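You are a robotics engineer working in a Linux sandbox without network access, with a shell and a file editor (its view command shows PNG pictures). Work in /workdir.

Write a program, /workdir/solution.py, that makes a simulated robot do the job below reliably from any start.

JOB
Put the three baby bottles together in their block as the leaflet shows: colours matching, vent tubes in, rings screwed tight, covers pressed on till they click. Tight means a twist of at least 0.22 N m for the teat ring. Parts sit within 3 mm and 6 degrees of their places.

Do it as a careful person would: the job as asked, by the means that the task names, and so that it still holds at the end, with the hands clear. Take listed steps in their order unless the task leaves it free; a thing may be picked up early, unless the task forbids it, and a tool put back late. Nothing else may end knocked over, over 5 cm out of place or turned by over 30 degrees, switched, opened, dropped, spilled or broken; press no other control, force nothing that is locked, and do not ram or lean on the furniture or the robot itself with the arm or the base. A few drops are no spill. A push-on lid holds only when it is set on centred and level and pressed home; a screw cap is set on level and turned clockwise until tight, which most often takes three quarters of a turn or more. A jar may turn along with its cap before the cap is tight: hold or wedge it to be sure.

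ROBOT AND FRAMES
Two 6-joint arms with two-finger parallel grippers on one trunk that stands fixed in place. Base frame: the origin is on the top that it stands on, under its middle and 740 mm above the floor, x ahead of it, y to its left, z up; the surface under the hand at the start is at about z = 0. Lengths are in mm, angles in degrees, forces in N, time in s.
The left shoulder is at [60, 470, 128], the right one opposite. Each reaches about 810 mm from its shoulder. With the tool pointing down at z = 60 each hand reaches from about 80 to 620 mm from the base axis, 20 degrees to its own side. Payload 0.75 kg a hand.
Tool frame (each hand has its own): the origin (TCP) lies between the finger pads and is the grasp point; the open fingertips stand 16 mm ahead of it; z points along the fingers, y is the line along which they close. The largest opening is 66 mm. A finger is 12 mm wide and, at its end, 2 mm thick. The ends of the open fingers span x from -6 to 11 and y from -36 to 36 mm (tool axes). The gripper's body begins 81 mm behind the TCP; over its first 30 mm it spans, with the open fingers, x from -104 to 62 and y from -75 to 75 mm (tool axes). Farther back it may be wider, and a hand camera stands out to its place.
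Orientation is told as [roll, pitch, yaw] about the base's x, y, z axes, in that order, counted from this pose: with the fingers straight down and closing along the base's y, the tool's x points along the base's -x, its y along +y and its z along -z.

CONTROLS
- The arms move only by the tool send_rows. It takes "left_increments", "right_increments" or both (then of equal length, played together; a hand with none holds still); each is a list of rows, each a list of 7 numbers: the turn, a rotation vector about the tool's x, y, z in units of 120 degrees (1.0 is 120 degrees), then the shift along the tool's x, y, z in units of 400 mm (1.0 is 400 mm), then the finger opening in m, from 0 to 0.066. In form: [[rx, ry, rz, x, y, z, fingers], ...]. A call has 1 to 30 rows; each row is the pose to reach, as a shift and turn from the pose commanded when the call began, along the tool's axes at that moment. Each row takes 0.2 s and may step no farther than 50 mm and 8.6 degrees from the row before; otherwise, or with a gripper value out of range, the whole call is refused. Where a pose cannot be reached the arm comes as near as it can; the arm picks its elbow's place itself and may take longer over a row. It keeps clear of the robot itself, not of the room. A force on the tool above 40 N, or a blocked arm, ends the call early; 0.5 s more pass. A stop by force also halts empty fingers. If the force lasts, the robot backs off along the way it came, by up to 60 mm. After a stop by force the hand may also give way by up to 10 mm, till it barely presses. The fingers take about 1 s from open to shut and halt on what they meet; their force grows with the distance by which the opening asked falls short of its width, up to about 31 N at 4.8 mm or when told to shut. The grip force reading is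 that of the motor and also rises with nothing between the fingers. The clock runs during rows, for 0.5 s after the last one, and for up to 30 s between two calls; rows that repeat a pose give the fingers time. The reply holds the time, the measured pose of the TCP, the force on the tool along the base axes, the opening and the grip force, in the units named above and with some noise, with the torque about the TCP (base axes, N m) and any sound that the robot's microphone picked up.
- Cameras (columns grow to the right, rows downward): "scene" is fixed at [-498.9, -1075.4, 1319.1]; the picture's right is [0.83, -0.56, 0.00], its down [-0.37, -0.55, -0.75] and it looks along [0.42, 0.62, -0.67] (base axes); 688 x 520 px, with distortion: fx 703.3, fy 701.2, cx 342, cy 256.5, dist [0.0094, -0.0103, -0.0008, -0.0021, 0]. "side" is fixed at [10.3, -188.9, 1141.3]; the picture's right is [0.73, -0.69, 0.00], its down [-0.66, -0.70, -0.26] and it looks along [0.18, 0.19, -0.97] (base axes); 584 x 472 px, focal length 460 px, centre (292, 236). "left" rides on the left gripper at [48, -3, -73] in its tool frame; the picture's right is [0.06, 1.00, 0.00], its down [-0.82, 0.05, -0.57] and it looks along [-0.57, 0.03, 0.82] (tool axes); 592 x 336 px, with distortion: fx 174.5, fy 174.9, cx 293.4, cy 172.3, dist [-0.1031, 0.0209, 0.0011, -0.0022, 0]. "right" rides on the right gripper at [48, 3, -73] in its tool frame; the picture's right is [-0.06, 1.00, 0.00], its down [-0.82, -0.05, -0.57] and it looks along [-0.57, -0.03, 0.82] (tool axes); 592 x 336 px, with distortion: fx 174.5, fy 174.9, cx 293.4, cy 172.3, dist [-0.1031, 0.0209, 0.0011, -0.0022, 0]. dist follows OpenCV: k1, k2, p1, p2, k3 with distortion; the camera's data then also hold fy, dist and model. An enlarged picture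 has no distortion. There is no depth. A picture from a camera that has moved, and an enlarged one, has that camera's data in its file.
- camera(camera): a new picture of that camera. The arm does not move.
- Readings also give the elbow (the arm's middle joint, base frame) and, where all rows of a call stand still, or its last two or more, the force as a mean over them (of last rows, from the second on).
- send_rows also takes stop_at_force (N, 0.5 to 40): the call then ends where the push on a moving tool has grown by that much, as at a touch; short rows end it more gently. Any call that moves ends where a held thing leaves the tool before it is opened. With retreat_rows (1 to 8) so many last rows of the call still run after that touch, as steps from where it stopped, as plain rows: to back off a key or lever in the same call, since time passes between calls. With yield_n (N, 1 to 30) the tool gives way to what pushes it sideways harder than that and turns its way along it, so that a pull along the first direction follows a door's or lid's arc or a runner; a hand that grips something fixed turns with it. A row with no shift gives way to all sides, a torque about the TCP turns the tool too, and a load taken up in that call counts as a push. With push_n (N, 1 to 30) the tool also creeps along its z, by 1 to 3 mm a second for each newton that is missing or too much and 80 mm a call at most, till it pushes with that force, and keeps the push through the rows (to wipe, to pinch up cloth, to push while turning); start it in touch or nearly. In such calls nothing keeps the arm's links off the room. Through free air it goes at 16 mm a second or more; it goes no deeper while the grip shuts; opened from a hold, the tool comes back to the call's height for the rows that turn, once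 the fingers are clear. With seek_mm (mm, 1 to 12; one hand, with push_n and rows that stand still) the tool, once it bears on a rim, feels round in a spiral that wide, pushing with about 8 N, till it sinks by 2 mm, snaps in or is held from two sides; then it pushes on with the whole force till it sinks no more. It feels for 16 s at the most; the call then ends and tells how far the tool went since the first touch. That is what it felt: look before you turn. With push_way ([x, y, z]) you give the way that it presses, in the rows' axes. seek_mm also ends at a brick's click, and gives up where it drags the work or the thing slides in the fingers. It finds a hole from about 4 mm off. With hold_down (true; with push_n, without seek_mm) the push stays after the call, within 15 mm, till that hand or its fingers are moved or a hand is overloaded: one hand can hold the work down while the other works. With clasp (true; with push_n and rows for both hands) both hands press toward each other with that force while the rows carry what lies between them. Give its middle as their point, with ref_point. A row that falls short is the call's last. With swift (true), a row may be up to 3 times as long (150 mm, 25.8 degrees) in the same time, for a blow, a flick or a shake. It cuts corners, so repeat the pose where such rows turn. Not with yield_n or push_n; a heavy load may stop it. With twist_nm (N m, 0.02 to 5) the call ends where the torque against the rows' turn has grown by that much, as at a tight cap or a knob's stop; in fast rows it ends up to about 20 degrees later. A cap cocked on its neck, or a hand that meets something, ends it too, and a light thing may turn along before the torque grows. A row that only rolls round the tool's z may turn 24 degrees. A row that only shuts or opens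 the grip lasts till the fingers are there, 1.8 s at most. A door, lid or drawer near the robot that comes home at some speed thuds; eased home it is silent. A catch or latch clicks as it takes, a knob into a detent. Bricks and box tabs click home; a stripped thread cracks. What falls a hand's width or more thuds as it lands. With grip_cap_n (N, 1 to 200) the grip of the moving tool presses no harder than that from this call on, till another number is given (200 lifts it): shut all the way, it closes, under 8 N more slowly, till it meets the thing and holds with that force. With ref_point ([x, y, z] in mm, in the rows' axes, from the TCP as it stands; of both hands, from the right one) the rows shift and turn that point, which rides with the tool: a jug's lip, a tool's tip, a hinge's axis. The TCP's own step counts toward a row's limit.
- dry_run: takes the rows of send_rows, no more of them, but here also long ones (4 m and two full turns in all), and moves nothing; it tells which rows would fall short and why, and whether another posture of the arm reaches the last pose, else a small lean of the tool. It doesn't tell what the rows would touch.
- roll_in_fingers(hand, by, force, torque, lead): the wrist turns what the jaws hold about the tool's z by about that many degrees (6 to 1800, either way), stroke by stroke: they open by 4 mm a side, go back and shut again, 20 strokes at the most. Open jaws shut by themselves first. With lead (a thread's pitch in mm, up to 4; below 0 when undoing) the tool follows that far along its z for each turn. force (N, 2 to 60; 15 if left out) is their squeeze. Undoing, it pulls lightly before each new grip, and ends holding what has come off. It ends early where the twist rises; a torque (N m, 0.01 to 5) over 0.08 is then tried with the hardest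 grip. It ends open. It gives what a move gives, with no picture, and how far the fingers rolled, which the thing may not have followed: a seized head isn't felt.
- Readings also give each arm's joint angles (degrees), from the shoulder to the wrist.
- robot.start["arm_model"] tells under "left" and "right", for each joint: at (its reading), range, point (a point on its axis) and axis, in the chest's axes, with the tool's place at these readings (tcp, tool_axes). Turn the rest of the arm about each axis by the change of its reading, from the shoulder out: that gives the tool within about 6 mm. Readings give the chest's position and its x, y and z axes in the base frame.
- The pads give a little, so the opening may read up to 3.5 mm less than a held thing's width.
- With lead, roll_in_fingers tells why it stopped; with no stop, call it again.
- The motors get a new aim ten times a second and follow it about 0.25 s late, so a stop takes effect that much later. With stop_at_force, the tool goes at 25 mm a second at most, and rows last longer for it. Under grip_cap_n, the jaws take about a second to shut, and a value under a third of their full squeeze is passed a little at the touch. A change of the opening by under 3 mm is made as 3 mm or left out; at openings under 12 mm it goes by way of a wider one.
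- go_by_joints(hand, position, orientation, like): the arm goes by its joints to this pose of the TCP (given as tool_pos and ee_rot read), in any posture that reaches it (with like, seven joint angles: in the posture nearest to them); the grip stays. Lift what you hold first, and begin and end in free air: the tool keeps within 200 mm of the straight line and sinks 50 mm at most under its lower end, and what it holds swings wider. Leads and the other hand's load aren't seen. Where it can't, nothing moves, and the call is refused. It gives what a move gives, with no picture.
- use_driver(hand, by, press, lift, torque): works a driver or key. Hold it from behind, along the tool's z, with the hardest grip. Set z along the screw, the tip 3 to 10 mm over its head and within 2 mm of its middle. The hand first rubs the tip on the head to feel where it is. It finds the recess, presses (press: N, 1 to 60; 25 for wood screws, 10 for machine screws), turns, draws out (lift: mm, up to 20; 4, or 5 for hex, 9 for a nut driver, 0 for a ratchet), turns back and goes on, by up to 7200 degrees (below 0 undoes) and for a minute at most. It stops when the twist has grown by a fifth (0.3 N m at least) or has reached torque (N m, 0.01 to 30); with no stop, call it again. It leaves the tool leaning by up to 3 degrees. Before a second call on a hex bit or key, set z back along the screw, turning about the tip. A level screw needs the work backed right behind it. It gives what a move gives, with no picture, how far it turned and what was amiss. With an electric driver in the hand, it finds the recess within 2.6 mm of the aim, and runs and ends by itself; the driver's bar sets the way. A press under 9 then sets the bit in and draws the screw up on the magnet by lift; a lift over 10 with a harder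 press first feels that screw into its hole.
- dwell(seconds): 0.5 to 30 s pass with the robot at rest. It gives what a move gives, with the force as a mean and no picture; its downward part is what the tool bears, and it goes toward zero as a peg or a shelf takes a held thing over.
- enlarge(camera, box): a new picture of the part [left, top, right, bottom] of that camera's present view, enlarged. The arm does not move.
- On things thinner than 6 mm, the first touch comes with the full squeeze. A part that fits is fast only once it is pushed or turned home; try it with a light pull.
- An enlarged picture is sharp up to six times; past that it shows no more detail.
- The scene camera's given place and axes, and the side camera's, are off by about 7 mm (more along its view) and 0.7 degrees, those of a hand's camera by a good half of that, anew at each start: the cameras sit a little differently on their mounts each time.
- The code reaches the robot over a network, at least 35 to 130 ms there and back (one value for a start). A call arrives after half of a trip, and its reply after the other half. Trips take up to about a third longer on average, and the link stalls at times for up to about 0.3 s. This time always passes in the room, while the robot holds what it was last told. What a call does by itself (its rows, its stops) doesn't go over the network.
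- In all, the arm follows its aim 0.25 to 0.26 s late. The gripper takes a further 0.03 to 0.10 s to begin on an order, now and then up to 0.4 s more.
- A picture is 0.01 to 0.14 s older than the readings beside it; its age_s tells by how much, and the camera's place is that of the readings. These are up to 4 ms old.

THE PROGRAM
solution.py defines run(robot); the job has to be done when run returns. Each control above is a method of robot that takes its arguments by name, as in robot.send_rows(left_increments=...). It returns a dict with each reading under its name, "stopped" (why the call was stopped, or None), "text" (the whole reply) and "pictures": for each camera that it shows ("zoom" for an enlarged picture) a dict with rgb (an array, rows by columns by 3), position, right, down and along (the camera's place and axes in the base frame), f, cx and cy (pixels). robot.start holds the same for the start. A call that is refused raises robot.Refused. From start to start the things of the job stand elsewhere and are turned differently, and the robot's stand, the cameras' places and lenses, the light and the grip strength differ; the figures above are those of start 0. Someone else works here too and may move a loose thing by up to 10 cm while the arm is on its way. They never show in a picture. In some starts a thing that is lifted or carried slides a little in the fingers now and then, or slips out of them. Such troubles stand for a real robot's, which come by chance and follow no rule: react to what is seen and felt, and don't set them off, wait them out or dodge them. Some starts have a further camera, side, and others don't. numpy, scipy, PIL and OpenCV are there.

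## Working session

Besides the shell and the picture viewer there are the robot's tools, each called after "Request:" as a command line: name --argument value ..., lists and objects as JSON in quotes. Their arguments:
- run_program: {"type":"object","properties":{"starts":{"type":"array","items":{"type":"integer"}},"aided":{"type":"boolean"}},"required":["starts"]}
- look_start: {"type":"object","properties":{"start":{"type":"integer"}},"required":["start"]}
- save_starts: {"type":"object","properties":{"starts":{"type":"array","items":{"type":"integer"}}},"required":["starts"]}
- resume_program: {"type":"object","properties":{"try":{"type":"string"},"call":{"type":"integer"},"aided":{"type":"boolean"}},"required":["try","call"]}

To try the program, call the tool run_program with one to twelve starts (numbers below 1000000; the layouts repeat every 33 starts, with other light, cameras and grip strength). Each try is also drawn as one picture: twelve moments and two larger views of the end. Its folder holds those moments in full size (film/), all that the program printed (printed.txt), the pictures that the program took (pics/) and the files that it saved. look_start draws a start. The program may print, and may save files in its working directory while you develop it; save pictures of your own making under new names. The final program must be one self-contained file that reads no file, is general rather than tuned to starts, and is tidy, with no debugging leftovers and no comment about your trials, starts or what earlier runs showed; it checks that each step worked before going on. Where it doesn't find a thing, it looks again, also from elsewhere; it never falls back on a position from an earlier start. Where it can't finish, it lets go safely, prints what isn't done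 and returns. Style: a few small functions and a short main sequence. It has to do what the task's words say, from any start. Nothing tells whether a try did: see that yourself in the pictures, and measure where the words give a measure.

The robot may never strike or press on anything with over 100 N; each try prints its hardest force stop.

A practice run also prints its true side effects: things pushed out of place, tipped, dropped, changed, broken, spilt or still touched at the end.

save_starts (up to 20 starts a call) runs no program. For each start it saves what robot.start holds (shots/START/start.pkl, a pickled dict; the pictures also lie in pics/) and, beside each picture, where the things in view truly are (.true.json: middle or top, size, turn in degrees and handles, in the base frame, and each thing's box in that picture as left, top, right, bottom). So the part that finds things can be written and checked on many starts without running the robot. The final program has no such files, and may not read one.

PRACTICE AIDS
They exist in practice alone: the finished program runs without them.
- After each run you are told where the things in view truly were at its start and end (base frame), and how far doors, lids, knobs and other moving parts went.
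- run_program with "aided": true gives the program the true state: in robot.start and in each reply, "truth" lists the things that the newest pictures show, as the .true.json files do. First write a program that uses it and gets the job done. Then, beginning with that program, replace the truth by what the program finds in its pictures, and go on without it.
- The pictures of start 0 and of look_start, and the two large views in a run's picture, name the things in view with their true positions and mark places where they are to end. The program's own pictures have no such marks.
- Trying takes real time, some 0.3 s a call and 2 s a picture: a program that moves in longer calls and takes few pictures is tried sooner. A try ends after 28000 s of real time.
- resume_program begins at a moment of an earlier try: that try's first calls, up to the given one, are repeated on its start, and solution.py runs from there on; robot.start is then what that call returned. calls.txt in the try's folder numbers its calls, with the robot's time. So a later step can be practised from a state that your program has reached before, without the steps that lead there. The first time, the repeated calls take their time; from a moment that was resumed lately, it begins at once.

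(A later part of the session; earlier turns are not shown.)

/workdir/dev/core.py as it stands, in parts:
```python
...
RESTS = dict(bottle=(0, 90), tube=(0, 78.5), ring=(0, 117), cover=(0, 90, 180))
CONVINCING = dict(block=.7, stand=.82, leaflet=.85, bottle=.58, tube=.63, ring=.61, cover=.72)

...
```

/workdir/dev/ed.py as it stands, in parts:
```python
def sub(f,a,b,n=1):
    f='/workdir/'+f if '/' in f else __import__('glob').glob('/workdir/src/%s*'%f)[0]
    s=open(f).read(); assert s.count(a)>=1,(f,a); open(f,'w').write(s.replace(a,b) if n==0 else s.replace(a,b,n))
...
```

```bash
cd /workdir; cat src/20_vision*
```

```text
# ---------------------------------------------------------------- what the parts look like

POCKETS = (-95, 0, 95)

# Colour classes: hue, its tolerance, least saturation.
HUES = dict(green=(97, 50, .25), purple=(297, 52, .22), orange=(22, 16, .45), wood=(27, 16, .42),
            blue=(205, 25, .18), cream=(40, 22, .12))
COLOURS = ('green', 'orange', 'purple')

# Things made of boxes: the pose of each box's underside, its half length, half width and height.
BOXES = dict(block=[(pose(), 145, 45, 30)], leaflet=[(pose(turn=(-27, 0, 0)), 210, 2, 297)],
             stand=[(pose(), 100, 35, 5), (pose((0, 0, 79)), 100, 20, 5),
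                    (pose((98, 0, 0)), 2, 20, 80), (pose((-98, 0, 0)), 2, 20, 80)])
# Round parts, as (radius, height) profiles: pieces whose silhouettes show, each with the colour inside.
SILHOUETTES = dict(
    bottle=[('own', [(27.2, 30), (27.2, 78)])],
    tube=[('own', [(3.8, 1), (3.8, 70)]), ('own', [(17.7, 70.5), (17.7, 73.2)]),
          ('own', [(6.7, 73), (6.7, 83.7), (5.7, 84.7)])],
    ring=[('own', [(24.4, 0), (24.4, 12)]), ('cream', [(5, 46.7), (6, 49), (3, 52.7)])],
    cover=[('own', [(23.9, 0), (24.1, 28), (20.9, 39.8), (11.4, 48.1), (2, 48.5)])])
# Circles that show as edges: colour outside, radius, height.
RIMS = dict(bottle=[('own', 27.2, 78), ('any', 18.5, 112), ('any', 15.7, 112)], ring=[('own', 16.9, 18)])
# Opaque cylinders: radius, bottom, top.
OPAQUE = dict(bottle=[(27, 30, 78)], tube=[(4, 0, 70), (18, 70.5, 73), (7, 73, 85)],
              ring=[(24.4, 0, 12), (21, 12, 18), (16.8, 18, 26), (13, 26, 33), (8, 33, 39), (5, 39, 52)],
              cover=[(24, 0, 32), (19.5, 32, 42), (10, 42, 47.5)])
HAZY = dict(OPAQUE, bottle=[(31, 0, 30), (28, 30, 95), (18.5, 95, 112)])
# One finger in the tool frame, y counted from its pad: edges with their outward side, and its shadow.
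FINGER_EDGES = [((8.1, 1.9, 15.9), (14.2, 14.7, -14), (1, .3, .3), 14),
                ((8.1, -.1, 15.9), (-1.7, -.1, 15.9), (0, -1, .3), 4),
                ((-1.7, -.1, 15.9), (-23.45, 5.9, -45), (-.3, -1, 0), 16)]
FINGER_SHADOW = [(9, 1.5, 17), (15.5, 14, -14), (17.5, 15, -18), (17.5, 90, -18), (-20, 90, -60),
                 (-38, 8, -70), (-23.45, 5, -45), (-1.7, -.7, 17), (9, -.7, 17)]


def corners(half_x, half_y, height):
    return np.array([(x, y, z) for x in (-half_x, half_x) for y in (-half_y, half_y) for z in (0, height)], float)


def silhouette(points, eye):
    along = unit(points.mean(0) - eye)
    right = unit(np.cross(along, (.1, .9, .3)))
    flat = (points - eye) @ np.array([right, np.cross(along, right)]).T / ((points - eye) @ along)[:, None]
    return points[cv2.convexHull(np.float32(flat * 1000), returnPoints=False)[:, 0]]


def along_loop(loop, eye, count):
    """Evenly spaced points on a closed line, and the directions that lead out of it as the eye sees it."""
    closed = np.vstack([loop, loop[:1]])
    way = np.r_[0, np.cumsum(norm(np.diff(closed, axis=0)))]
    at = (np.arange(count) + .5) / count * way[-1] + np.array([[0], [.3], [-.3]])
    points, ahead, behind = np.stack([np.interp(at, way, c, period=way[-1]) for c in closed.T], -1)
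    out = unit(np.cross(ahead - behind, points - eye))
    return points, out * np.sign(((points - loop.mean(0)) * out).sum(1))[:, None]


def finger_outline(gap, eye):
    pieces = []
    for mirror in np.array([(1, 1, 1), (1, -1, 1)]):
        for start, end, side, count in FINGER_EDGES:
            points = (np.linspace(start, end, count + 2)[1:-1] + (0, gap / 2, 0)) * mirror
            out = unit(np.cross(points[1] - points[0], points - eye))
            pieces.append(('finger', points, out * np.sign(out @ (side * mirror))[:, None]))
    return pieces


def outline(thing, eye):
    """The edges that a thing shows to an eye, in its own frame: (colour class, points, outward directions)."""
    if thing.kind == 'fingers':
        return finger_outline(thing.gap, eye)
    hulls = [('own', carry(T, corners(*size))) for T, *size in BOXES.get(thing.kind, [])[:2]]
    hulls += [(colour, np.vstack([circle(r, z) for r, z in profile]))
              for colour, profile in SILHOUETTES.get(thing.kind, [])]
    pieces = []
    for colour, hull in hulls:
        loop = silhouette(hull, eye)
        size = np.ptp(loop, axis=0).max()
        points, out = along_loop(loop, eye, 14 if size < 25 else 40 if size < 250 else 120)
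        inside = blocks_view(thing.kind, np.eye(4), 2 * (points + 1.5 * out) - eye, eye, OPAQUE)
        pieces += [(colour, points[~inside], out[~inside]), ('faint', points[inside], out[inside])]
    for colour, radius, z in RIMS.get(thing.kind, []):
        points, out = along_loop(circle(radius, z), eye, 24)
        pieces.append((colour, points, -out))
    if thing.kind == 'block':
        pieces += [('hole', *along_loop(circle(29, 30, x=x), eye, 24)) for x in POCKETS]
    if thing.kind == 'bottle':
        for i, (colour, points, out) in enumerate(pieces[:3]):
            side = (np.abs(points[:, 2] - 54) < 23) & (unit(eye - points)[:, 2] < .9)
            near = side | (points[:, :2] @ eye[:2] > 660 + 2 * norm(eye))
            pieces[i] = colour, points[near], out[near]
    return [(thing.colour if colour == 'own' else colour, points, out) for colour, points, out in pieces]


def blocks_view(kind, T, points, eye, solids=HAZY):
    """Which of these points a thing of this kind at this pose hides from the eye."""
    start, way = carry(inv(T), points), (eye - points) @ T[:3, :3] + 1e-9
    hidden = np.zeros(len(points), bool)
    for box, *size in BOXES.get(kind, []):
        low, high = corners(*size)[[0, -1]] + [[1], [-1]]
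        a, b = ((end - carry(inv(box), start)) / (way @ box[:3, :3]) for end in (low, high))
        hidden |= np.maximum(np.minimum(a, b).max(1), 0) < np.minimum(np.maximum(a, b).min(1), 1)
    closest = -(start[:, :2] * way[:, :2]).sum(1) / (way[:, :2] ** 2).sum(1)
    for radius, bottom, top in solids.get(kind, []):
        a, b = (bottom + .5 - start[:, 2]) / way[:, 2], (top - .5 - start[:, 2]) / way[:, 2]
        a, b = np.maximum(np.minimum(a, b), 0), np.minimum(np.maximum(a, b), 1)
        hidden |= (a < b) & (norm(start[:, :2] + np.clip(closest, a, b)[:, None] * way[:, :2]) < radius - 1)
    return hidden


# ---------------------------------------------------------------- pictures

def camera_pose(picture):
    u, _, v = np.linalg.svd(np.transpose([picture['right'], picture['down'], picture['along']]))
    T = pose(picture['position'])
    T[:3, :3] = u @ v
    return T


def white_balance(rgb):
    """The gains that make the commonest near-neutral colour grey."""
    pixels = rgb[::4, ::4].reshape(-1, 3) + 1.
    pixels = pixels[(pixels.mean(1) > 60) & (pixels.max(1) < 245)]
    cast, tint = np.zeros(2), np.log(pixels[:, [0, 2]] / pixels[:, [1]])
    for width in (.25, .15, .1, .06, .06):
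        weight = bell(norm(tint - cast), width)
        cast = weight @ tint / max(weight.sum(), 1e-9)
    return np.float32(np.exp([-cast[0], 0, -cast[1]]))


def ramp(value, low, high):
    return np.clip((value - low) / (high - low), 0, 1)


class View:
    """A picture, with the lens and the estimated pose of its camera."""

    def __init__(self, picture, camera, gains):
        self.camera, self.maps = camera, {}
        self.focal = np.array([picture['f'], picture.get('fy', picture['f'])])
        self.centre = np.array([picture['cx'], picture['cy']]) - .5
        self.dist = picture.get('dist', np.zeros(5))
        self.image = cv2.GaussianBlur(picture['rgb'] * gains, (0, 0), .7)
        self.hsv = cv2.split(cv2.cvtColor(self.image, cv2.COLOR_RGB2HSV))
        self.open = np.pad(np.ones(np.subtract(self.image.shape[:2], 8), np.float32), 4)
        self.update()

    def update(self):
        self.T = self.camera.pose()
        self.eye = self.T[:3, 3]

    def lens(self, flat):
        (x, y), (k1, k2, p1, p2, k3) = np.moveaxis(flat, -1, 0), self.dist
        r = x * x + y * y
        scale = 1 + r * (k1 + r * (k2 + r * k3))
        bent = x * scale + 2 * p1 * x * y + p2 * (r + 2 * x * x), y * scale + p1 * (r + 2 * y * y) + 2 * p2 * x * y
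        return np.stack(bent, -1) * self.focal + self.centre

    def project(self, points):
        seen = (points - self.eye) @ self.T[:3, :3]
        return self.lens(seen[..., :2] / np.maximum(seen[..., 2:], norm(seen[..., :2])[..., None] / 3 + 1e-6))

    def cover_fingers(self, tool, gap):
        shadow = np.add(FINGER_SHADOW, (0, gap / 2, 0))
        shadow = np.linspace(shadow, np.roll(shadow, -1, 0), 8, axis=1).reshape(-1, 3)
        for mirror in (1, -1):
            cv2.fillPoly(self.open, [np.int32(self.project(carry(tool, shadow * (1, mirror, 1))))], 0)
        self.open = cv2.erode(self.open, np.ones((5, 5)))

    def share(self, colour):
        """How far each pixel belongs to a colour class, from 0 to 1."""
        if colour not in self.maps:
            hue, saturation, value = self.hsv
            if colour == 'white':
                self.maps[colour] = ramp(saturation, .27, .19) * ramp(value, 30, 50)
            else:
                middle, width, least = HUES[colour]
                self.maps[colour] = (ramp(np.abs(hue - middle), 1.25 * width, .75 * width)
                                     * ramp(saturation, .4 * least, 1.4 * least) * ramp(saturation * value, 6, 14))
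        return self.maps[colour]

    def pale(self):
        """Which pixels are brighter than the table round them."""
        value = self.hsv[2]
        weight = self.open * self.share('white') + 1e-3
        blur = lambda a: cv2.blur(a, (int(self.focal[0] / 2),) * 2)
        return value > 1.06 * blur(value * weight) / blur(weight)


def sample(image, pixels):
    """The image's values at an array of pixels; 0 outside it."""
    flat = np.float32(pixels).reshape(-1, 2)
    grid = np.pad(flat, ((0, 512 - len(flat) % 512), (0, 0))).reshape(-1, 512, 2)
    values = cv2.remap(image, grid, None, cv2.INTER_LINEAR).reshape((-1,) + image.shape[2:])
    return values[:len(flat)].reshape(pixels.shape[:-1] + image.shape[2:])


# ---------------------------------------------------------------- fitting outlines to edges

SCATTER = np.random.default_rng(0).normal(size=(700, 6))


class Edges:
    """The visible outline of a thing at a trial pose, and the picture's edges across it."""

    def __init__(self, view, thing, T, others, reach):
        pieces = outline(thing, carry(inv(T), view.eye))
        points, out = carry(T, np.vstack([p[1] for p in pieces])), np.vstack([p[2] for p in pieces]) @ T[:3, :3].T
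        piece = np.repeat(np.arange(len(pieces)), [len(p[1]) for p in pieces])
        shown = ~blocks_view(thing.kind, T, points, view.eye, OPAQUE)
        whole = shown.sum()
        for kind, other in others:
            shown &= ~blocks_view(kind, other, points, view.eye)
        shown &= sample(view.open, view.project(points)) > .9
        points, out, self.piece = points[shown], out[shown], piece[shown]
        self.count, self.shown = len(points), len(points) / whole
        if self.count < 8:
            return
        self.pixels = view.project(points)
        slope = (view.project(points[:, None] + .1 * np.eye(3)) - self.pixels[:, None]) / .1
        tangent = unit(np.einsum('ni,nij->nj', np.cross(out, points - view.eye), slope))
        self.normal = tangent[:, ::-1] * (1, -1)
        self.normal *= np.sign(np.einsum('ni,nij,nj->n', out, slope, self.normal))[:, None]
        pull = np.einsum('nij,nj->ni', slope, self.normal)
        self.rows = np.c_[pull, np.cross(points - T[:3, 3], pull) * DEG]
        self.scale = np.median(norm(pull))
        self.reach = int(reach(self.rows))
        self.scan(view, tangent, np.array([p[0] for p in pieces])[self.piece], thing.credit >= SURE)

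    def scan(self, view, tangent, colours, familiar):
        """Scores every pixel on each normal as the edge that is looked for."""
        line = self.pixels[:, None] + np.arange(-self.reach - 3, self.reach + 4)[:, None] * self.normal[:, None]
        rgb = sum(sample(view.image, line + k * tangent[:, None]) for k in (-1, 0, 1)) / 3
        change = (rgb[:, 3:-1] - rgb[:, 1:-3]) / 2
        strength, brighter = norm(change) / 3 ** .5, change.mean(2)[:, 1:-1] > 0
        before, here, after = strength[:, :-2], strength[:, 1:-1], strength[:, 2:]
        inner, outer = (lambda a: (a[:, :-6] + a[:, 1:-5]) / 2), (lambda a: (a[:, 6:] + a[:, 5:-1]) / 2)
        self.counted = colours != 'faint'
        fits = np.ones(here.shape) * np.where(self.counted, 1, .5)[:, None]
        for colour in set(colours) - {'any', 'faint'}:
            k = colours == colour
            if colour == 'finger':
                dark, light = inner(rgb[k].max(2)), outer(rgb[k].max(2))
                fits[k] = brighter[k] * ramp(dark, 100, 80) * ramp((light + 5) / (dark + 5), 1.3, 2.3)
                continue
            classes = ('wood', *COLOURS) if colour in ('wood', 'hole') else [colour]
            share = np.max([sample(view.share(each), line[k]) for each in classes], 0)
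            drop = ramp(inner(share) - outer(share), .05, .3)
            beyond = dict(hole=brighter[k] * outer(share),
                          white=np.maximum(1 - (.15 if familiar else .6) * brighter[k], drop))
            fits[k] = ramp(inner(share), .1, .4) * beyond.get(colour, np.maximum(drop, .3))
        self.offsets = np.arange(-self.reach, self.reach + 1) + (before - after) / np.minimum(
            2 * (before - 2 * here + after), -1e-6)
        self.score = fits * ((here >= after) & (here > before)) * ramp(np.sqrt(here), 1, 3.5) * (
            outer(rgb.max(2)) > 30)

    def search(self, spread):
        """The step, among many drawn from this spread, that brings the outline onto the most edges."""
        root, best = np.linalg.cholesky(spread), np.zeros(6)
        for width, blur in ((1.4, 3), (.5, 1.8), (.2, 1.1)):
            gaps = np.arange(self.score.shape[1])[:, None] - np.arange(self.score.shape[1])
            field = np.pad((self.score[:, None] * bell(gaps, blur)).max(2), ((0, 0), (1, 1)))
            trials = best + width * SCATTER
            at = np.clip(np.rint(trials @ (self.rows @ root).T).astype(int) + self.reach + 1, 0, field.shape[1] - 1)
            best = trials[np.argmax(field[np.arange(self.count), at].sum(1) - .3 * (trials ** 2).sum(1))]
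        return root @ best

    def refine(self, step, prior, so_far):
        """Robust least squares from this step on; leaves the information and the share of edges met."""
        slack = .45 + .12 * self.scale
        bias = np.c_[np.eye(self.piece.max() + 1)[self.piece] * (.25 + .2 * self.scale),
                     self.normal * (.12 + .1 * self.scale)]
        rows, fitted = np.c_[self.rows, bias], np.r_[step, np.zeros(bias.shape[1])]
        stiff, start = np.eye(len(fitted)), np.r_[so_far, np.zeros(bias.shape[1])]
        stiff[:6, :6] = prior
        for width in slack * np.array([3, 2.2, 1.6, 1.6]):
            miss = self.offsets - (rows @ fitted)[:, None]
            vote = self.score * bell(miss, width)
            pick = np.arange(self.count), vote.argmax(1)
            weight = np.sqrt(self.score[pick]) * bell(miss[pick], width)
            info = rows.T @ (rows * weight[:, None]) / slack ** 2
            pull = rows.T @ (weight * np.where(weight > 0, self.offsets[pick], 0)) / slack ** 2
            fitted = np.linalg.solve(info + stiff, pull - stiff @ start)
        self.weight = weight
        shed = np.c_[np.eye(6), -info[:6, 6:] @ inv(info[6:, 6:] + stiff[6:, 6:])]
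        self.info, self.pull = shed @ info[:, :6], shed @ pull
        return fitted[:6]


class Fit:
    """A thing's pose as one picture shows it, looked for within a spread round a guess."""

    def __init__(self, view, thing, guess, spread, others):
        spread = spread + np.diag([.2, .2, .2, .1, .1, .1]) ** 2
        wide = lambda rows: np.clip(3.5 * np.sqrt(((rows @ spread) * rows).sum(1).max()) + 3, 4, 30)
        self.guess, self.T, self.met, self.share = guess, guess, 0, 0
        for reach in (wide, lambda rows: 5, lambda rows: 4):
            self.edges = edges = Edges(view, thing, self.T, others, reach)
            self.shown = edges.shown
            if edges.count < 8:
                return
            step = edges.search(spread) if reach is wide else np.zeros(6)
            step = edges.refine(step, inv(spread), step_between(guess, self.T))
            before, self.T = self.T, nudged(self.T, step)
        self.met = edges.weight[edges.counted].sum()
        self.share = self.met / max(edges.counted.sum(), 1)
        off = step_between(guess, self.T)
        self.stretch = np.sqrt(off @ inv(spread) @ off)
        values, vectors = np.linalg.eigh(edges.info)
        self.root = .6 * (vectors * np.sqrt(np.maximum(values, 0))).T
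        weak = inv(spread) * .01
        self.seen = inv(view.T) @ nudged(before, np.linalg.solve(edges.info + weak, edges.pull + weak @ step))

    def worth(self, thing):
        """How much this fit can be trusted to tell where the camera is."""
        return (self.share - thing.convincing + .15) * self.met * self.edges.scale if self.met else -99
```

```bash
cd /workdir; cat src/10_geom* | sed -n 40,400p
```

```text
def norm(v):
    return np.sqrt(np.einsum('...i,...i', v, v))


def unit(v):
    return v / np.maximum(norm(v), 1e-9)[..., None]


def carry(T, points):
    """These points, given in the frame T (or in each of an array of frames), in the outer frame."""
    shift = T[:3, 3] if T.ndim == 2 else T[..., None, :3, 3]
    return np.asarray(points, float) @ np.swapaxes(T[..., :3, :3], -1, -2) + shift


def shifted(T, shift):
    """T, or an array of poses, moved by this shift or array of shifts."""
    moves = np.zeros(np.shape(shift)[:-1] + (4, 4))
    moves[..., :3, 3] = shift
    return T + moves


def rotvec(T):
    return cv2.Rodrigues(np.ascontiguousarray(T[:3, :3]))[0].ravel() / DEG


def nudged(T, step):
    """T shifted by step[:3] and turned about its own origin by step[3:], along the outer axes."""
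    moved = pose(turn=step[3:]) @ T
    moved[:3, 3] = T[:3, 3] + step[:3]
    return moved


def step_between(A, B):
    return np.r_[B[:3, 3] - A[:3, 3], rotvec(B[:3, :3] @ A[:3, :3].T)]


def lever(point):
    """Takes a small motion about the base origin to the same motion about this point."""
    x, y, z = np.multiply(point, DEG)
    M = np.eye(6)
    M[:3, 3:] = [[0, z, -y], [-z, 0, x], [y, -x, 0]]
    return M


def aligned(T, axis):
    """T turned about its origin, the shortest way, till its z lies along the axis."""
    across = np.cross(T[:3, 2], axis)
    angle = np.arctan2(norm(across), T[:3, 2] @ axis) / DEG
    return nudged(T, np.r_[0, 0, 0, unit(across) * angle])


def like(T, goal):
    """T moved to the goal's origin and turned, the shortest way, onto the goal's z axis."""
    return shifted(aligned(T, goal[:3, 2]), goal[:3, 3] - T[:3, 3])


def tilt(T):
    return np.arccos(np.clip(T[2, 2], -1, 1)) / DEG


def bell(value, width):
    return np.exp(-(value / width) ** 2 / 2)


def circle(radius, z, count=48, x=0):
    a = np.linspace(0, 2 * np.pi, count, endpoint=False)
    return np.c_[x + radius * np.cos(a), radius * np.sin(a), np.full(count, z)]


# ---------------------------------------------------------------- kinematics

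UP, LEVEL = np.array([(0., 0, 1), (1, 1, 0)])
DOWN = np.diag([-1., 1, -1, 1])
UPPER_ARM, FOREARM, HAND = (59.55, 0, 300), 300, 199.7
LINKS = [(np.eye(4), 2), (np.eye(4), 1), (pose(UPPER_ARM, (0, -90, 0)), 1),
         (pose((FOREARM, 0, 0)), 0), (np.eye(4), 1), (np.eye(4), 0)]
TOOL = spin(1, -90) @ DOWN @ pose((0, 0, HAND))


def frames(q):
    """The frames of the six joints and of the tool, seen from the shoulder."""
    T, chain = np.eye(4), []
    for i, (link, axis) in enumerate(LINKS):
        T = T @ link @ spin(axis, q[..., i])
        chain.append(T)
    return chain + [T @ TOOL]


def joints_for(T):
    """The joint angles for tool poses seen from the shoulder; NaN where they are out of reach."""
    x, y, z = np.moveaxis(T[..., :3, 3] - HAND * T[..., :3, 2], -1, 0)
    upper, crook = norm(UPPER_ARM), np.arctan2(UPPER_ARM[0], UPPER_ARM[2])
    cos = (x * x + y * y + z * z - upper ** 2 - FOREARM ** 2) / (2 * upper * FOREARM)
    bend = np.arccos(np.where(np.abs(cos) < 1, cos, np.nan))
    lean = np.arctan2(np.hypot(x, y), z) - np.arctan2(FOREARM * np.sin(bend), upper + FOREARM * cos)
    q = np.array([np.arctan2(y, x), lean - crook, bend + crook]) / DEG
    M = spin(1, 90 - q[1] - q[2]) @ spin(2, -q[0]) @ T @ inv(TOOL)
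    wrist = np.array([np.arctan2(M[..., 1, 0], -M[..., 2, 0]), np.arccos(np.clip(M[..., 0, 0], -1, 1)),
                      np.arctan2(M[..., 0, 1], M[..., 0, 2])]) / DEG
    return np.moveaxis(np.concatenate([q, wrist]), 0, -1)


def joint_axes(q):
    """A point on each joint's axis and its direction, seen from the shoulder."""
    chain = frames(q)
    return (np.array([T[:3, 3] for T in chain[:6]]),
            np.array([T[:3, axis] for T, (_, axis) in zip(chain, LINKS)]))


def gravity_load(q):
    """How strongly the hand's weight turns each joint."""
    points, axes = joint_axes(q)
    return (np.cross(carry(frames(q)[6], (0, 0, -130)) - points, -UP) * axes).sum(1) / 300


# ---------------------------------------------------------------- Kalman filter

class Belief:
    """The joint uncertainty of all estimated poses."""
    SIZE = 162

    def __init__(self):
        self.cov, self.nodes, self.used = np.zeros((self.SIZE, self.SIZE)), [], 0

    def enter(self, node, count):
        self.nodes.append(node)
        self.used += count
        return np.arange(self.used - count, self.used)

    def forget(self, slot, sigma, keep=0.0):
        """Lets these unknowns drift toward the given spread; with keep=0 they start afresh."""
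        self.cov[slot] *= keep
        self.cov[:, slot] *= keep
        self.cov[slot, slot] += np.square(sigma) * (1 - keep ** 2)

    def loosen(self, slot, sigma):
        self.cov[slot, slot] += np.square(sigma)

    def spread(self, node, viewer=None):
        """The covariance of a node's pose, as seen from the viewer or else from the base."""
        rows = node.rows(viewer)
        return rows @ self.cov @ rows.T

    def surprise(self, node, viewer, seen, root):
        """By how many standard deviations a sighting differs from what is believed."""
        rows, miss = root @ node.rows(viewer), root @ step_between(node.pose(), viewer.pose() @ seen)
        return np.sqrt(miss @ inv(rows @ self.cov @ rows.T + np.eye(6)) @ miss)

    def observe(self, node, viewer, seen, root):
        """Takes in that the viewer saw the node at the pose `seen`; root' root is the information."""
        total = np.zeros(self.SIZE)
        for _ in range(3):
            rows = root @ node.rows(viewer)
            miss = root @ step_between(node.pose(), viewer.pose() @ seen) + rows @ total
            shared = self.cov @ rows.T
            gain = shared @ inv(rows @ shared + np.eye(6))
            step = gain @ miss - total
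            total += step
            for each in self.nodes:
                each.nudge(step[each.slot])
        self.cov -= gain @ shared.T
        self.cov = (self.cov + self.cov.T) / 2


class Node:
    """An estimated pose that rides on a parent node, or on the base if it has none."""

    def __init__(self, belief, parent, local, sigma):
        self.belief, self.slot = belief, belief.enter(self, len(sigma))
        self.attach(parent, local, sigma)

    def attach(self, parent, local, sigma):
        self.parent, self.local = parent, local
        self.belief.forget(self.slot, sigma)

    def outer(self):
        return self.parent.pose() if self.parent else np.eye(4)

    def pose(self):
        return self.outer() @ self.local

    def place(self):
        return self.pose()[:3, 3]

    def nudge(self, step):
        self.local = nudged(self.local, step)

    def own_motions(self):
        return lever(-self.place()) @ np.kron(np.eye(2), self.outer()[:3, :3])

    def motions(self):
        """How each unknown moves this node, about the base origin."""
        J = self.parent.motions() if self.parent else np.zeros((6, Belief.SIZE))
        J[:, self.slot] = self.own_motions()
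        return J

    def rows(self, viewer):
        return lever(self.place()) @ (self.motions() - (viewer.motions() if viewer else 0))


class Thing(Node):
    """Something that the cameras look for.

    Its credit grows with each sighting; at 0 its place is unknown. Its play is how a bump can move it.
    A part belongs on a seat, which is a pose in the frame of its holder. Its patience is how often
    the hand feels for that seat before it looks anew.
    """

    def __init__(self, belief, kind, colour, parent=None, sigma=np.zeros(6)):
        super().__init__(belief, parent, np.eye(4), sigma)
        self.kind, self.colour, self.convincing = kind, colour, CONVINCING.get(kind)
        self.credit, self.seen_from, self.play = 0, np.zeros(3), np.zeros(6)
        self.shown, self.seen, self.handled, self.fitted = 0, False, False, False
        self.holder, self.seat, self.patience, self.turned = None, None, 11, 0

    def known(self):
        return self.credit > 0 and (not isinstance(self.parent, Thing) or self.parent.known())

    def rides_on(self, other):
        return isinstance(self.parent, Thing) and (self.parent is other or self.parent.rides_on(other))


class Linkage(Node):
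    """An arm's joints, each with an unknown offset and an unknown sag under its load."""

    def __init__(self, belief, shoulder):
        super().__init__(belief, shoulder, np.eye(4), [.8, .8, .8, 1.8, 1.8, 2, 0, .4, .6, .5, .5, 0])
        self.errors = np.zeros(12)

    def read(self, q, tool):
        self.q, self.load = q, gravity_load(q)
        self.rest = inv(frames(q)[6]) @ tool
        self.nudge(0)

    def error(self, load):
        return self.errors[:6] + self.errors[6:] * load

    def nudge(self, step):
        self.errors += step
        self.true_q = self.q + self.error(self.load)
        self.local = frames(self.true_q)[6] @ self.rest

    def own_motions(self):
        points, axes = joint_axes(self.true_q)
        points, axes = carry(self.outer(), points), axes @ self.outer()[:3, :3].T
        J = np.c_[np.cross(points, axes) * DEG, axes].T
        return np.c_[J, J * self.load]
```

```bash
cd /workdir; cat src/30_arm* src/40_plan*
```

```text
# ---------------------------------------------------------------- arms

OPEN = 66
JOINT_SIGNS = dict(left=np.array([-1, 1, 1, -1, 1, -1]), right=np.ones(6))
SAG, SLACK = np.array([(0, -.9, -.65, -1.8, -1.3, 0), (0, .35, 0, 0, 0, 0)])
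GIVE = np.array([1.33, .216, .23, .73, 1.54, 5.5])
QUIVER, FADE = np.array([.6, 1.8, -1.7, .6, .7, .7]), np.r_[np.linspace(1, .35, 8), 0]
WOBBLE = np.array([.5, .5, .5, .12, .12, .12])


class Trouble(Exception):
    """A step did not work."""


def euler_pose(position, angles):
    roll, pitch, yaw = angles
    return pose(position) @ spin(2, yaw) @ spin(1, pitch) @ spin(0, roll) @ DOWN


def command_for(q):
    """The command under which the soft joints come to rest at these readings."""
    return q + SAG * gravity_load(q) + SLACK


class Arm:
    """One arm: its readings, the estimate of where its tool and camera truly are, and its motions."""

    def __init__(self, robot, belief, side):
        self.robot, self.belief, self.side = robot, belief, side
        self.origin = pose(np.add(robot.start['arm_model'][side]['point'][1], robot.start['chest position']))
        self.shoulder = Node(belief, None, self.origin, [4, 3, 3, .3, .3, 0])
        self.linkage = Linkage(belief, self.shoulder)
        self.tool = Node(belief, self.linkage, np.eye(4), WOBBLE)
        self.q = None
        mount = inv(self.take(robot.start)) @ camera_pose(robot.start['pictures'][side])
        self.camera = Node(belief, self.tool, mount, [3, 3, 4.5, .35, .35, .45])
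        self.fingers = Thing(belief, 'fingers', None, self.tool, [.15, .15, .15, .05, .05, .05])
        self.gains = white_balance(robot.start['pictures'][side]['rgb'])
        self.opening, self.held, self.parked, self.heard, self.barred = OPEN, None, False, '', []
        self.aim = command_for(self.q)

    def take(self, reply):
        """Takes in the readings of a reply, and returns the tool pose that it tells."""
        side = self.side
        self.gap, self.force = reply[side + '_finger_gap'], norm(np.array(reply[side + '_wrist_force']))
        q = np.delete(reply[side + '_joint angles'], 2) * JOINT_SIGNS[side]
        if self.q is not None:
            keep = np.exp(-norm(q - self.q) / 40)
            self.belief.forget(self.tool.slot, WOBBLE, keep)
            self.tool.local = nudged(np.eye(4), keep * step_between(np.eye(4), self.tool.local))
        read = euler_pose(reply[side + '_tool_pos'], reply[side + '_ee_rot'])
        finer = joints_for(inv(self.origin) @ read)
        self.q = finer if np.abs(finer - q).max() < .5 else q
        self.linkage.read(self.q, inv(self.origin) @ read)
        return read

    def joints(self, T):
        """The joint readings at which the tool truly has these poses."""
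        q = joints_for(inv(self.shoulder.local) @ T @ inv(self.tool.local))
        return q - self.linkage.error(self.linkage.load)

    def send(self, aims, **options):
        """Runs through these commanded joint angles, one row each. Tells why the arm stopped early, if it did."""
        for first in range(0, len(aims), 30):
            part = np.array(aims[first:first + 30])
            steps = inv(frames(self.aim)[6]) @ frames(part)[6]
            rows = np.array([[*rotvec(T) / 120, *T[:3, 3] / 400, self.opening / 1000] for T in steps])
            try:
                reply = self.robot.send_rows(**{self.side + '_increments': rows.tolist()}, **options)
            except self.robot.Refused as refusal:
                raise Trouble('a move was refused: %s' % refusal)
            self.aim = part[-1]
            self.take(reply)
            self.heard += ' '.join(line for line in reply['text'].split('\n') if line.startswith('heard'))
            if 'out of reach' in reply['text'] and norm(step_between(frames(self.aim)[6], frames(self.q)[6])[:3]) > 12:
                self.barred.append(self.aim)
                reply['stopped'] = 'the pose is out of reach'
            if reply['stopped']:
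                self.aim = command_for(self.q)
                return reply['stopped']

    def follow(self, path, quivering=False):
        """Moves through these joint readings. A quiver that fades at the end keeps the joints from sticking."""
        if not np.isfinite(path).all():
            raise Trouble('a pose is out of reach')
        aims = [self.aim]
        for q in path:
            goal = command_for(q)
            tools = frames(np.linspace(aims[-1], goal, 9))[6]
            pace = max(norm(step_between(a, b).reshape(2, 3) / [[36], [6.5]]).max() for a, b in zip(tools, tools[1:]))
            aims += list(np.linspace(aims[-1], goal, int(8 * pace) + 2)[1:])
        quiver = np.r_[np.full(len(aims) - 1, quivering), FADE] * np.clip(gravity_load(path[-1])[1] / 1.45, 1, 1.3)
        quiver[-2::-2] *= -1
        stopped = self.send(aims[1:] + aims[-1:] * len(FADE) + np.outer(quiver, QUIVER))
        if stopped:
            raise Trouble('the %s arm stopped: %s' % (self.side, stopped))

    def fly(self, path):
        """Follows a path that ends in free air, where the arm shows what its commands truly come to."""
        self.follow(path)
        if self.force > 26:
            raise Trouble('the %s arm has met something' % self.side)
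        self.aim = self.aim + .3 * (command_for(self.q) - self.aim)

    def line(self, T, stride=22):
        """The joint readings along a straight line to this true pose of the tool."""
        now = self.tool.pose()
        step = step_between(now, T)
        count = int(max(norm(step[:3]) / stride, norm(step[3:]) / 5)) + 1
        return self.joints(np.array([nudged(now, step * (i + 1) / count) for i in range(count)]))

    def miss(self, T, point=(0, 0, 0)):
        """How far a point of the tool frame is from where this pose would have it."""
        return carry(self.tool.pose(), point) - carry(T, point)

    def glide(self, T):
        self.fly(self.line(T))

    def home_in(self, T, point, within):
        """Glides toward a pose till a point of the tool is this near to its place."""
        for _ in range(2):
            if norm(self.miss(T, point) * (1, 1, .4)) > within:
                self.glide(T)

    def press(self, force, path=None, aside=0, **options):
        """Presses down, and aside along the jaws, where the arm stands or all along a path of joint angles."""
        def aim(q):
            (points, axes), tool = joint_axes(q), frames(q)[6]
            torques = (np.cross(tool[:3, 3] - points, aside * tool[:3, 1] - force * UP) * axes).sum(1)
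            return command_for(q) + GIVE * torques / 1000

        aims = [aim(q) for q in ([self.q] if path is None else path)]
        return self.send([*np.linspace(self.aim, aims[0], 4)[1:], *aims[1:]], **options)

    def open_to(self, opening):
        self.opening = opening
        for _ in range(4):
            self.send([self.aim])
            if abs(self.gap - opening) < 3:
                break

    def shut(self, squeeze):
        self.opening = 0
        self.send([self.aim], grip_cap_n=squeeze)


# ---------------------------------------------------------------- keeping clear

# Round bodies, as cylinders: radius, bottom, top.
BODIES = dict(bottle=[(27, 0, 95), (19, 95, 112)], tube=[(4, 0, 70), (18, 70.5, 73), (7, 73, 85)],
              ring=[(25, 0, 12), (22, 12, 18), (15, 18, 33), (6, 33, 50)], cover=[(25, 0, 49)],
              mast=[(48, 0, 45), (34, 45, 800)], shoulder=[(100, -128, -119), (60, -119, 40)])
# Balls that fill the hand: x, y, z in the tool frame and the radius. A finger's y counts from its pad.
FINGER_BALLS = np.array([(.5, 1.5, 13, 3), (6, 1.5, 13, 3), (-1.5, 3.5, 3, 5), (6.5, 3.5, 3, 5), (-4, 6, -10, 8),
                         (6, 6, -10, 8), (-10, 11, -30, 14), (9, 11, -30, 14), (-14, 8, -58, 18), (9, 8, -58, 18)])
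HAND_BALLS = np.array([(0, 0, -190, 42), (0, 0, -140, 40), (0, 0, -96, 32), (-50, 0, -105, 24), (50, 0, -82, 18),
                       (0, 52, -96, 28), (0, -52, -96, 28), (-92, 0, -110, 35)])
# Balls in the tool frame, mirrored in y, out of which the controller keeps the middle of the arm's foot.
KEEP_OUT, FOOT = np.array([(8, 33, 7, 126), (0, 35, -78, 166), (-140, 14, -120, 120)]), (0, 0, -96)
LOWEST, HIGHEST = np.array([(-150, -95, 18, -125, 14, -170), (150, 67, 160, 125, 121, 170)])
CLUTTER_X, CLUTTER_Z = 635, 165


def distance(kind, T, points):
    """How far these points lie outside a thing of this kind at this pose."""
    local = lambda frame: frame[:3, :3].T @ (points - frame[:3, 3]).T
    beyond = [np.abs(local(T @ box @ pose(z / 2 * UP))) - [[x], [y], [z / 2]] for box, x, y, z in BOXES.get(kind, [])]
    if kind in BODIES:
        x, y, z = local(T)
        off_axis = np.sqrt(x * x + y * y)
        beyond = [np.array([off_axis - radius, np.maximum(low - z, z - top)]) for radius, low, top in BODIES[kind]]
    return np.min([norm(np.maximum(d, 0).T) + np.minimum(d.max(0), 0) for d in beyond], 0)


@functools.cache
def extent(kind):
    """The corners of boxes that enclose a thing."""
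    boxes = BOXES.get(kind) or [(pose(low * UP), radius, radius, top - low) for radius, low, top in BODIES[kind]]
    return np.vstack([carry(box, corners(*size)) for box, *size in boxes])


def surface(kind):
    """Points spread over a round part."""
    return np.vstack([circle(radius, z, 8 if radius > 10 else 2) for radius, low, top in BODIES[kind]
                      for z in np.linspace(low, top, int(top - low) // 24 + 2)])


def room_for(points, obstacles, horizon=70):
    """How far each point is from the nearest obstacle. What may stand at the far edge only counts a little."""
    flat = points.reshape(-1, 3)
    x, y, z = flat.T.copy()
    far = np.maximum(CLUTTER_X - x, z - CLUTTER_Z)
    room = np.maximum(far, 6 + far / 25)
    for kind, T in obstacles:
        box = carry(T, extent(kind))
        low, high = box.min(0) - horizon, box.max(0) + horizon
        near = np.flatnonzero((x > low[0]) & (x < high[0]) & (y > low[1]) & (y < high[1]) & (z < high[2]))
        if len(near):
            room[near] = np.minimum(room[near], distance(kind, T, flat[near]))
    return room.reshape(points.shape[:-1])


def clearance(arm, q, obstacles, opening, load=None):
    """For an array of joint angles: the arm's least distance to anything, and its least height."""
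    chain = [arm.shoulder.local @ T for T in frames(q + arm.linkage.error(arm.linkage.load))]
    finger = FINGER_BALLS + (0, opening / 2, 0, 0)
    balls = np.vstack([HAND_BALLS, finger, finger * (1, -1, 1, 1)])
    if load:
        balls = np.vstack([balls, np.pad(carry(load.local, surface(load.kind)), ((0, 0), (0, 1)))])
    hand = carry(chain[6], balls[:, :3])
    links = np.concatenate([carry(chain[1], [(0, 0, z) for z in (120, 180, 240, 300)]),
                            carry(chain[2], [(x, 0, 0) for x in (0, 50, 100, 150, 200)])], -2)
    points, radii = np.concatenate([hand, links], -2), np.r_[balls[:, 3], np.full(9, 36)]
    own = norm(hand[..., 4:8, None, :] - links[..., None, :, :]) - balls[4:8, 3:] - 20
    kept = [norm(carry(frames(q)[6], KEEP_OUT[:, :3] * (1, y, 1)) - FOOT) - KEEP_OUT[:, 3] + 5 for y in (1, -1)]
    room = [(room_for(points, obstacles) - radii).min(-1), own.min((-1, -2)), np.min(kept, (0, -1))]
    return np.min(room, 0), (points[..., 2] - radii).min(-1)


def strain(q):
    """How awkward these joint angles are; infinite beyond the joints' ranges."""
    cost = ((q[..., 3] / 70) ** 2 + (q[..., 5] / 200) ** 2 + (np.maximum(42 - q[..., 2], 0) / 14) ** 2
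            + (np.maximum(40 - q[..., 4], 0) / 16) ** 2)
    return np.where(((q > LOWEST) & (q < HIGHEST)).all(-1), cost, np.inf)


def crowding(room, wanted=14):
    """What it costs to have only this much room; infinite at a touch."""
    return np.where(room > 1, 8 * (np.maximum(wanted - room, 0) / wanted) ** 2, np.inf)


def sweep_cost(arm, tools, obstacles, opening):
    """The cost of each sequence (first axis) of tool poses."""
    q = arm.joints(tools)
    cost = strain(q).max(0) + np.where(np.abs(np.diff(q, axis=0)).sum(0).max(-1) < 90, 0, np.inf)
    for barred in arm.barred:
        cost[(np.abs(q - barred).max(-1) < 12).any(0)] = np.inf
    fine = np.isfinite(cost)
    if fine.any():
        room, height = clearance(arm, q[:, fine], obstacles, opening)
        cost[fine] += crowding(room.min(0)) + crowding(height.min(0) + .5, 3)
    return cost


def route(arm, goal, obstacles, ceiling):
    """Joint angles on the way to a tool pose: up, across above the ceiling, and down."""
    def stops(T):
        inward = unit((arm.origin - T)[:3, 3] * LEVEL)
        moves = [dz * UP + dr * inward for dz in (0, 45, 90, 140, 200, 270) for dr in (0, 50, 130, -60) if dz or not dr]
        q = arm.joints(shifted(T, moves))
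        return q[np.isfinite(strain(q))]

    def leg(start, end, over):
        q = np.linspace(*np.broadcast_arrays(start, end), 14 if over else 7)
        room, height = clearance(arm, q, obstacles, arm.gap, arm.held)
        travel = np.diff(frames(q)[6][..., :3, 3], axis=0)
        low = np.maximum(ceiling - height, 0).mean(0) * np.maximum(norm(travel[..., :2]).sum(0) - 25, 0)
        tight = (np.maximum(25 - room, 0) ** 2).mean(0) + 300 * np.maximum(2 - room, 0).max(0)
        return norm(travel).sum(0) + 3 * tight + low / 4 + 300 * np.maximum(-height, 0).max(0), room.min(0)

    end = arm.joints(goal)
    if not np.isfinite(end).all():
        raise Trouble('a pose is out of reach')
    ups, downs = np.vstack([arm.q, stops(arm.tool.pose())]), np.vstack([end, stops(goal)])
    costs = leg(arm.q, ups, False)[0][:, None] + leg(downs, end, False)[0]
    across, room = leg(ups[:, None], downs, True)
    i, j = np.unravel_index(np.argmin(costs + across), costs.shape)
    if room[i, j] < min(0, leg(arm.q, arm.q, False)[1] - 2):
        raise Trouble('there is no free way')
    return [ups[i], downs[j], end]


# ---------------------------------------------------------------- choosing grasps and vantage points

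TURNS = spin(2, np.arange(0, 360, 10))
PINCH, FINGERTIP, HOVER = np.array([2.5, 0, 10]), 15.9, 60


def vantage(arm, point, heading, height, obstacles):
    """The cost and pose of a tool that points at a spot from this height, best from near this heading."""
    lean = np.array([0, 12, 24, 36, 48])
    back = shifted(np.eye(4), -np.outer(height / np.cos(lean * DEG), UP))
    tools = pose(point) @ spin(2, heading) @ TURNS @ (spin(1, -lean) @ DOWN @ back)[:, None]
    off = np.abs((np.arange(0, 360, 10) + 180) % 360 - 180)
    cost = sweep_cost(arm, np.array([tools, shifted(tools, -15 * UP)]), obstacles, OPEN)
    cost += (off / 25) ** 2 + ((lean[:, None] - 18) / 18) ** 2
    best = np.unravel_index(np.argmin(cost), cost.shape)
    return cost[best], tools[best]


def grip(tips, lean, pinch=PINCH):
    """The tool's pose in a part's frame, leaning by this much, with its fingertips at this height of the part."""
    height = tips + (FINGERTIP - pinch[2]) * np.cos(lean * DEG) + 5 * abs(np.sin(lean * DEG)) * (abs(lean) < 70)
    return pose(height * UP) @ spin(1, lean) @ DOWN @ pose(np.negative(pinch))


def visits(arm, T, grips, lift, opening, obstacles):
    """Costs and tool poses for every grip and every turn about a part at T.

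    The empty hand comes and goes along its fingers, the full hand by the shift `lift`.
    """
    upward = T[2, :2]
    tools = T @ spin(2, np.arctan2(upward[1], upward[0]) / DEG) @ TURNS @ grips[:, None]
    sweep = [shifted(tools, -back * tools[..., :3, 2]) for back in (HOVER, HOVER / 2, 12)]
    sweep += [shifted(tools, part * lift) for part in (0, .5, 1)]
    askew = 12 * tools[..., 2, 1] ** 2 + (np.arccos(np.clip(-tools[..., 2, 2], -1, 1)) / DEG / 35) ** 2
    blind = (np.maximum(grips[:, 2:3, 0] - .34, 0) / .33) ** 2
    return sweep_cost(arm, np.array(sweep), obstacles, opening) + askew + blind, tools


def way_out(kind, T, obstacles):
    """A short and steep shift that takes a loose part, top first, to where it can be raised freely."""
    ways = unit(np.vstack([UP, circle(1, 1, 24), circle(1, .5, 24), circle(1, .2, 24)]))
    ways = ways[ways[:, :2] @ T[:2, 2] > -.1]
    shifts, parts = np.vstack([length * ways for length in (55, 85, 115)]), np.linspace(.12, 1, 16)[:, None, None]
    swept = carry(T, surface(kind)) + np.vstack([parts * shifts, shifts + 80 * parts * UP])[:, :, None]
    room = room_for(swept, obstacles)
    room = np.minimum(room[:16].min((0, 2)), 4) + np.minimum(room[16:].min((0, 2)), 10)
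    return shifts[np.argmax(room + 2 * unit(shifts)[:, 2] - norm(shifts) / 40)]


def free_spots(obstacles, count):
    """Roomy places on the table before the robot, well apart."""
    spots = np.mgrid[110:460:20, -360:361:20, 25:26].reshape(3, -1).T.astype(float)
    room = np.minimum(room_for(spots, obstacles, 90), 90)
    merit = np.where(room > 50, room - np.abs(spots[:, 1]) / 6, -np.inf)
    for _ in range(count):
        if np.isfinite(merit.max()):
            spot = spots[np.argmax(merit)]
            merit[norm(spots - spot) < 70] = -np.inf
            yield spot * LEVEL
```

```bash
cd /workdir/dev; python3 - <<'E'
from ed import *
sub('45',"""CONVINCING = dict(""","""# The tilts, and the heights of table, block and stand, at which a fallen part may lie on or against something.
PROPPED = list(itertools.product(np.linspace(0, 180, 8), (0, 30, 84)))
CONVINCING = dict(""")
E
sed -n 1,12p ../src/45_search*; cat ed.py
```

```text
# ---------------------------------------------------------------- finding things in a picture

# For each kind: the height of its middle, the tilts at which it can rest, the least share of its edges to be met.
MIDDLE = dict(block=30, stand=84, leaflet=0, bottle=54, tube=72, ring=9, cover=25)
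RESTS = dict(bottle=(0, 90), tube=(0, 78.5), ring=(0, 117), cover=(0, 90, 180))
# The tilts, and the heights of table, block and stand, at which a fallen part may lie on or against something.
PROPPED = list(itertools.product(np.linspace(0, 180, 8), (0, 30, 84)))
CONVINCING = dict(block=.7, stand=.82, leaflet=.85, bottle=.58, tube=.63, ring=.61, cover=.72)


def sub(f,a,b,n=1):
    f='/workdir/'+f if '/' in f else __import__('glob').glob('/workdir/src/%s*'%f)[0]
    s=open(f).read(); assert s.count(a)>=1,(f,a); open(f,'w').write(s.replace(a,b) if n==0 else s.replace(a,b,n))
def cut(f,a,b,new):
    f='/workdir/'+f if '/' in f else __import__('glob').glob('/workdir/src/%s*'%f)[0]
    s=open(f).read(); i=s.index(a); j=s.index(b,i+1) if b else len(s); open(f,'w').write(s[:i]+new+s[j:])
```

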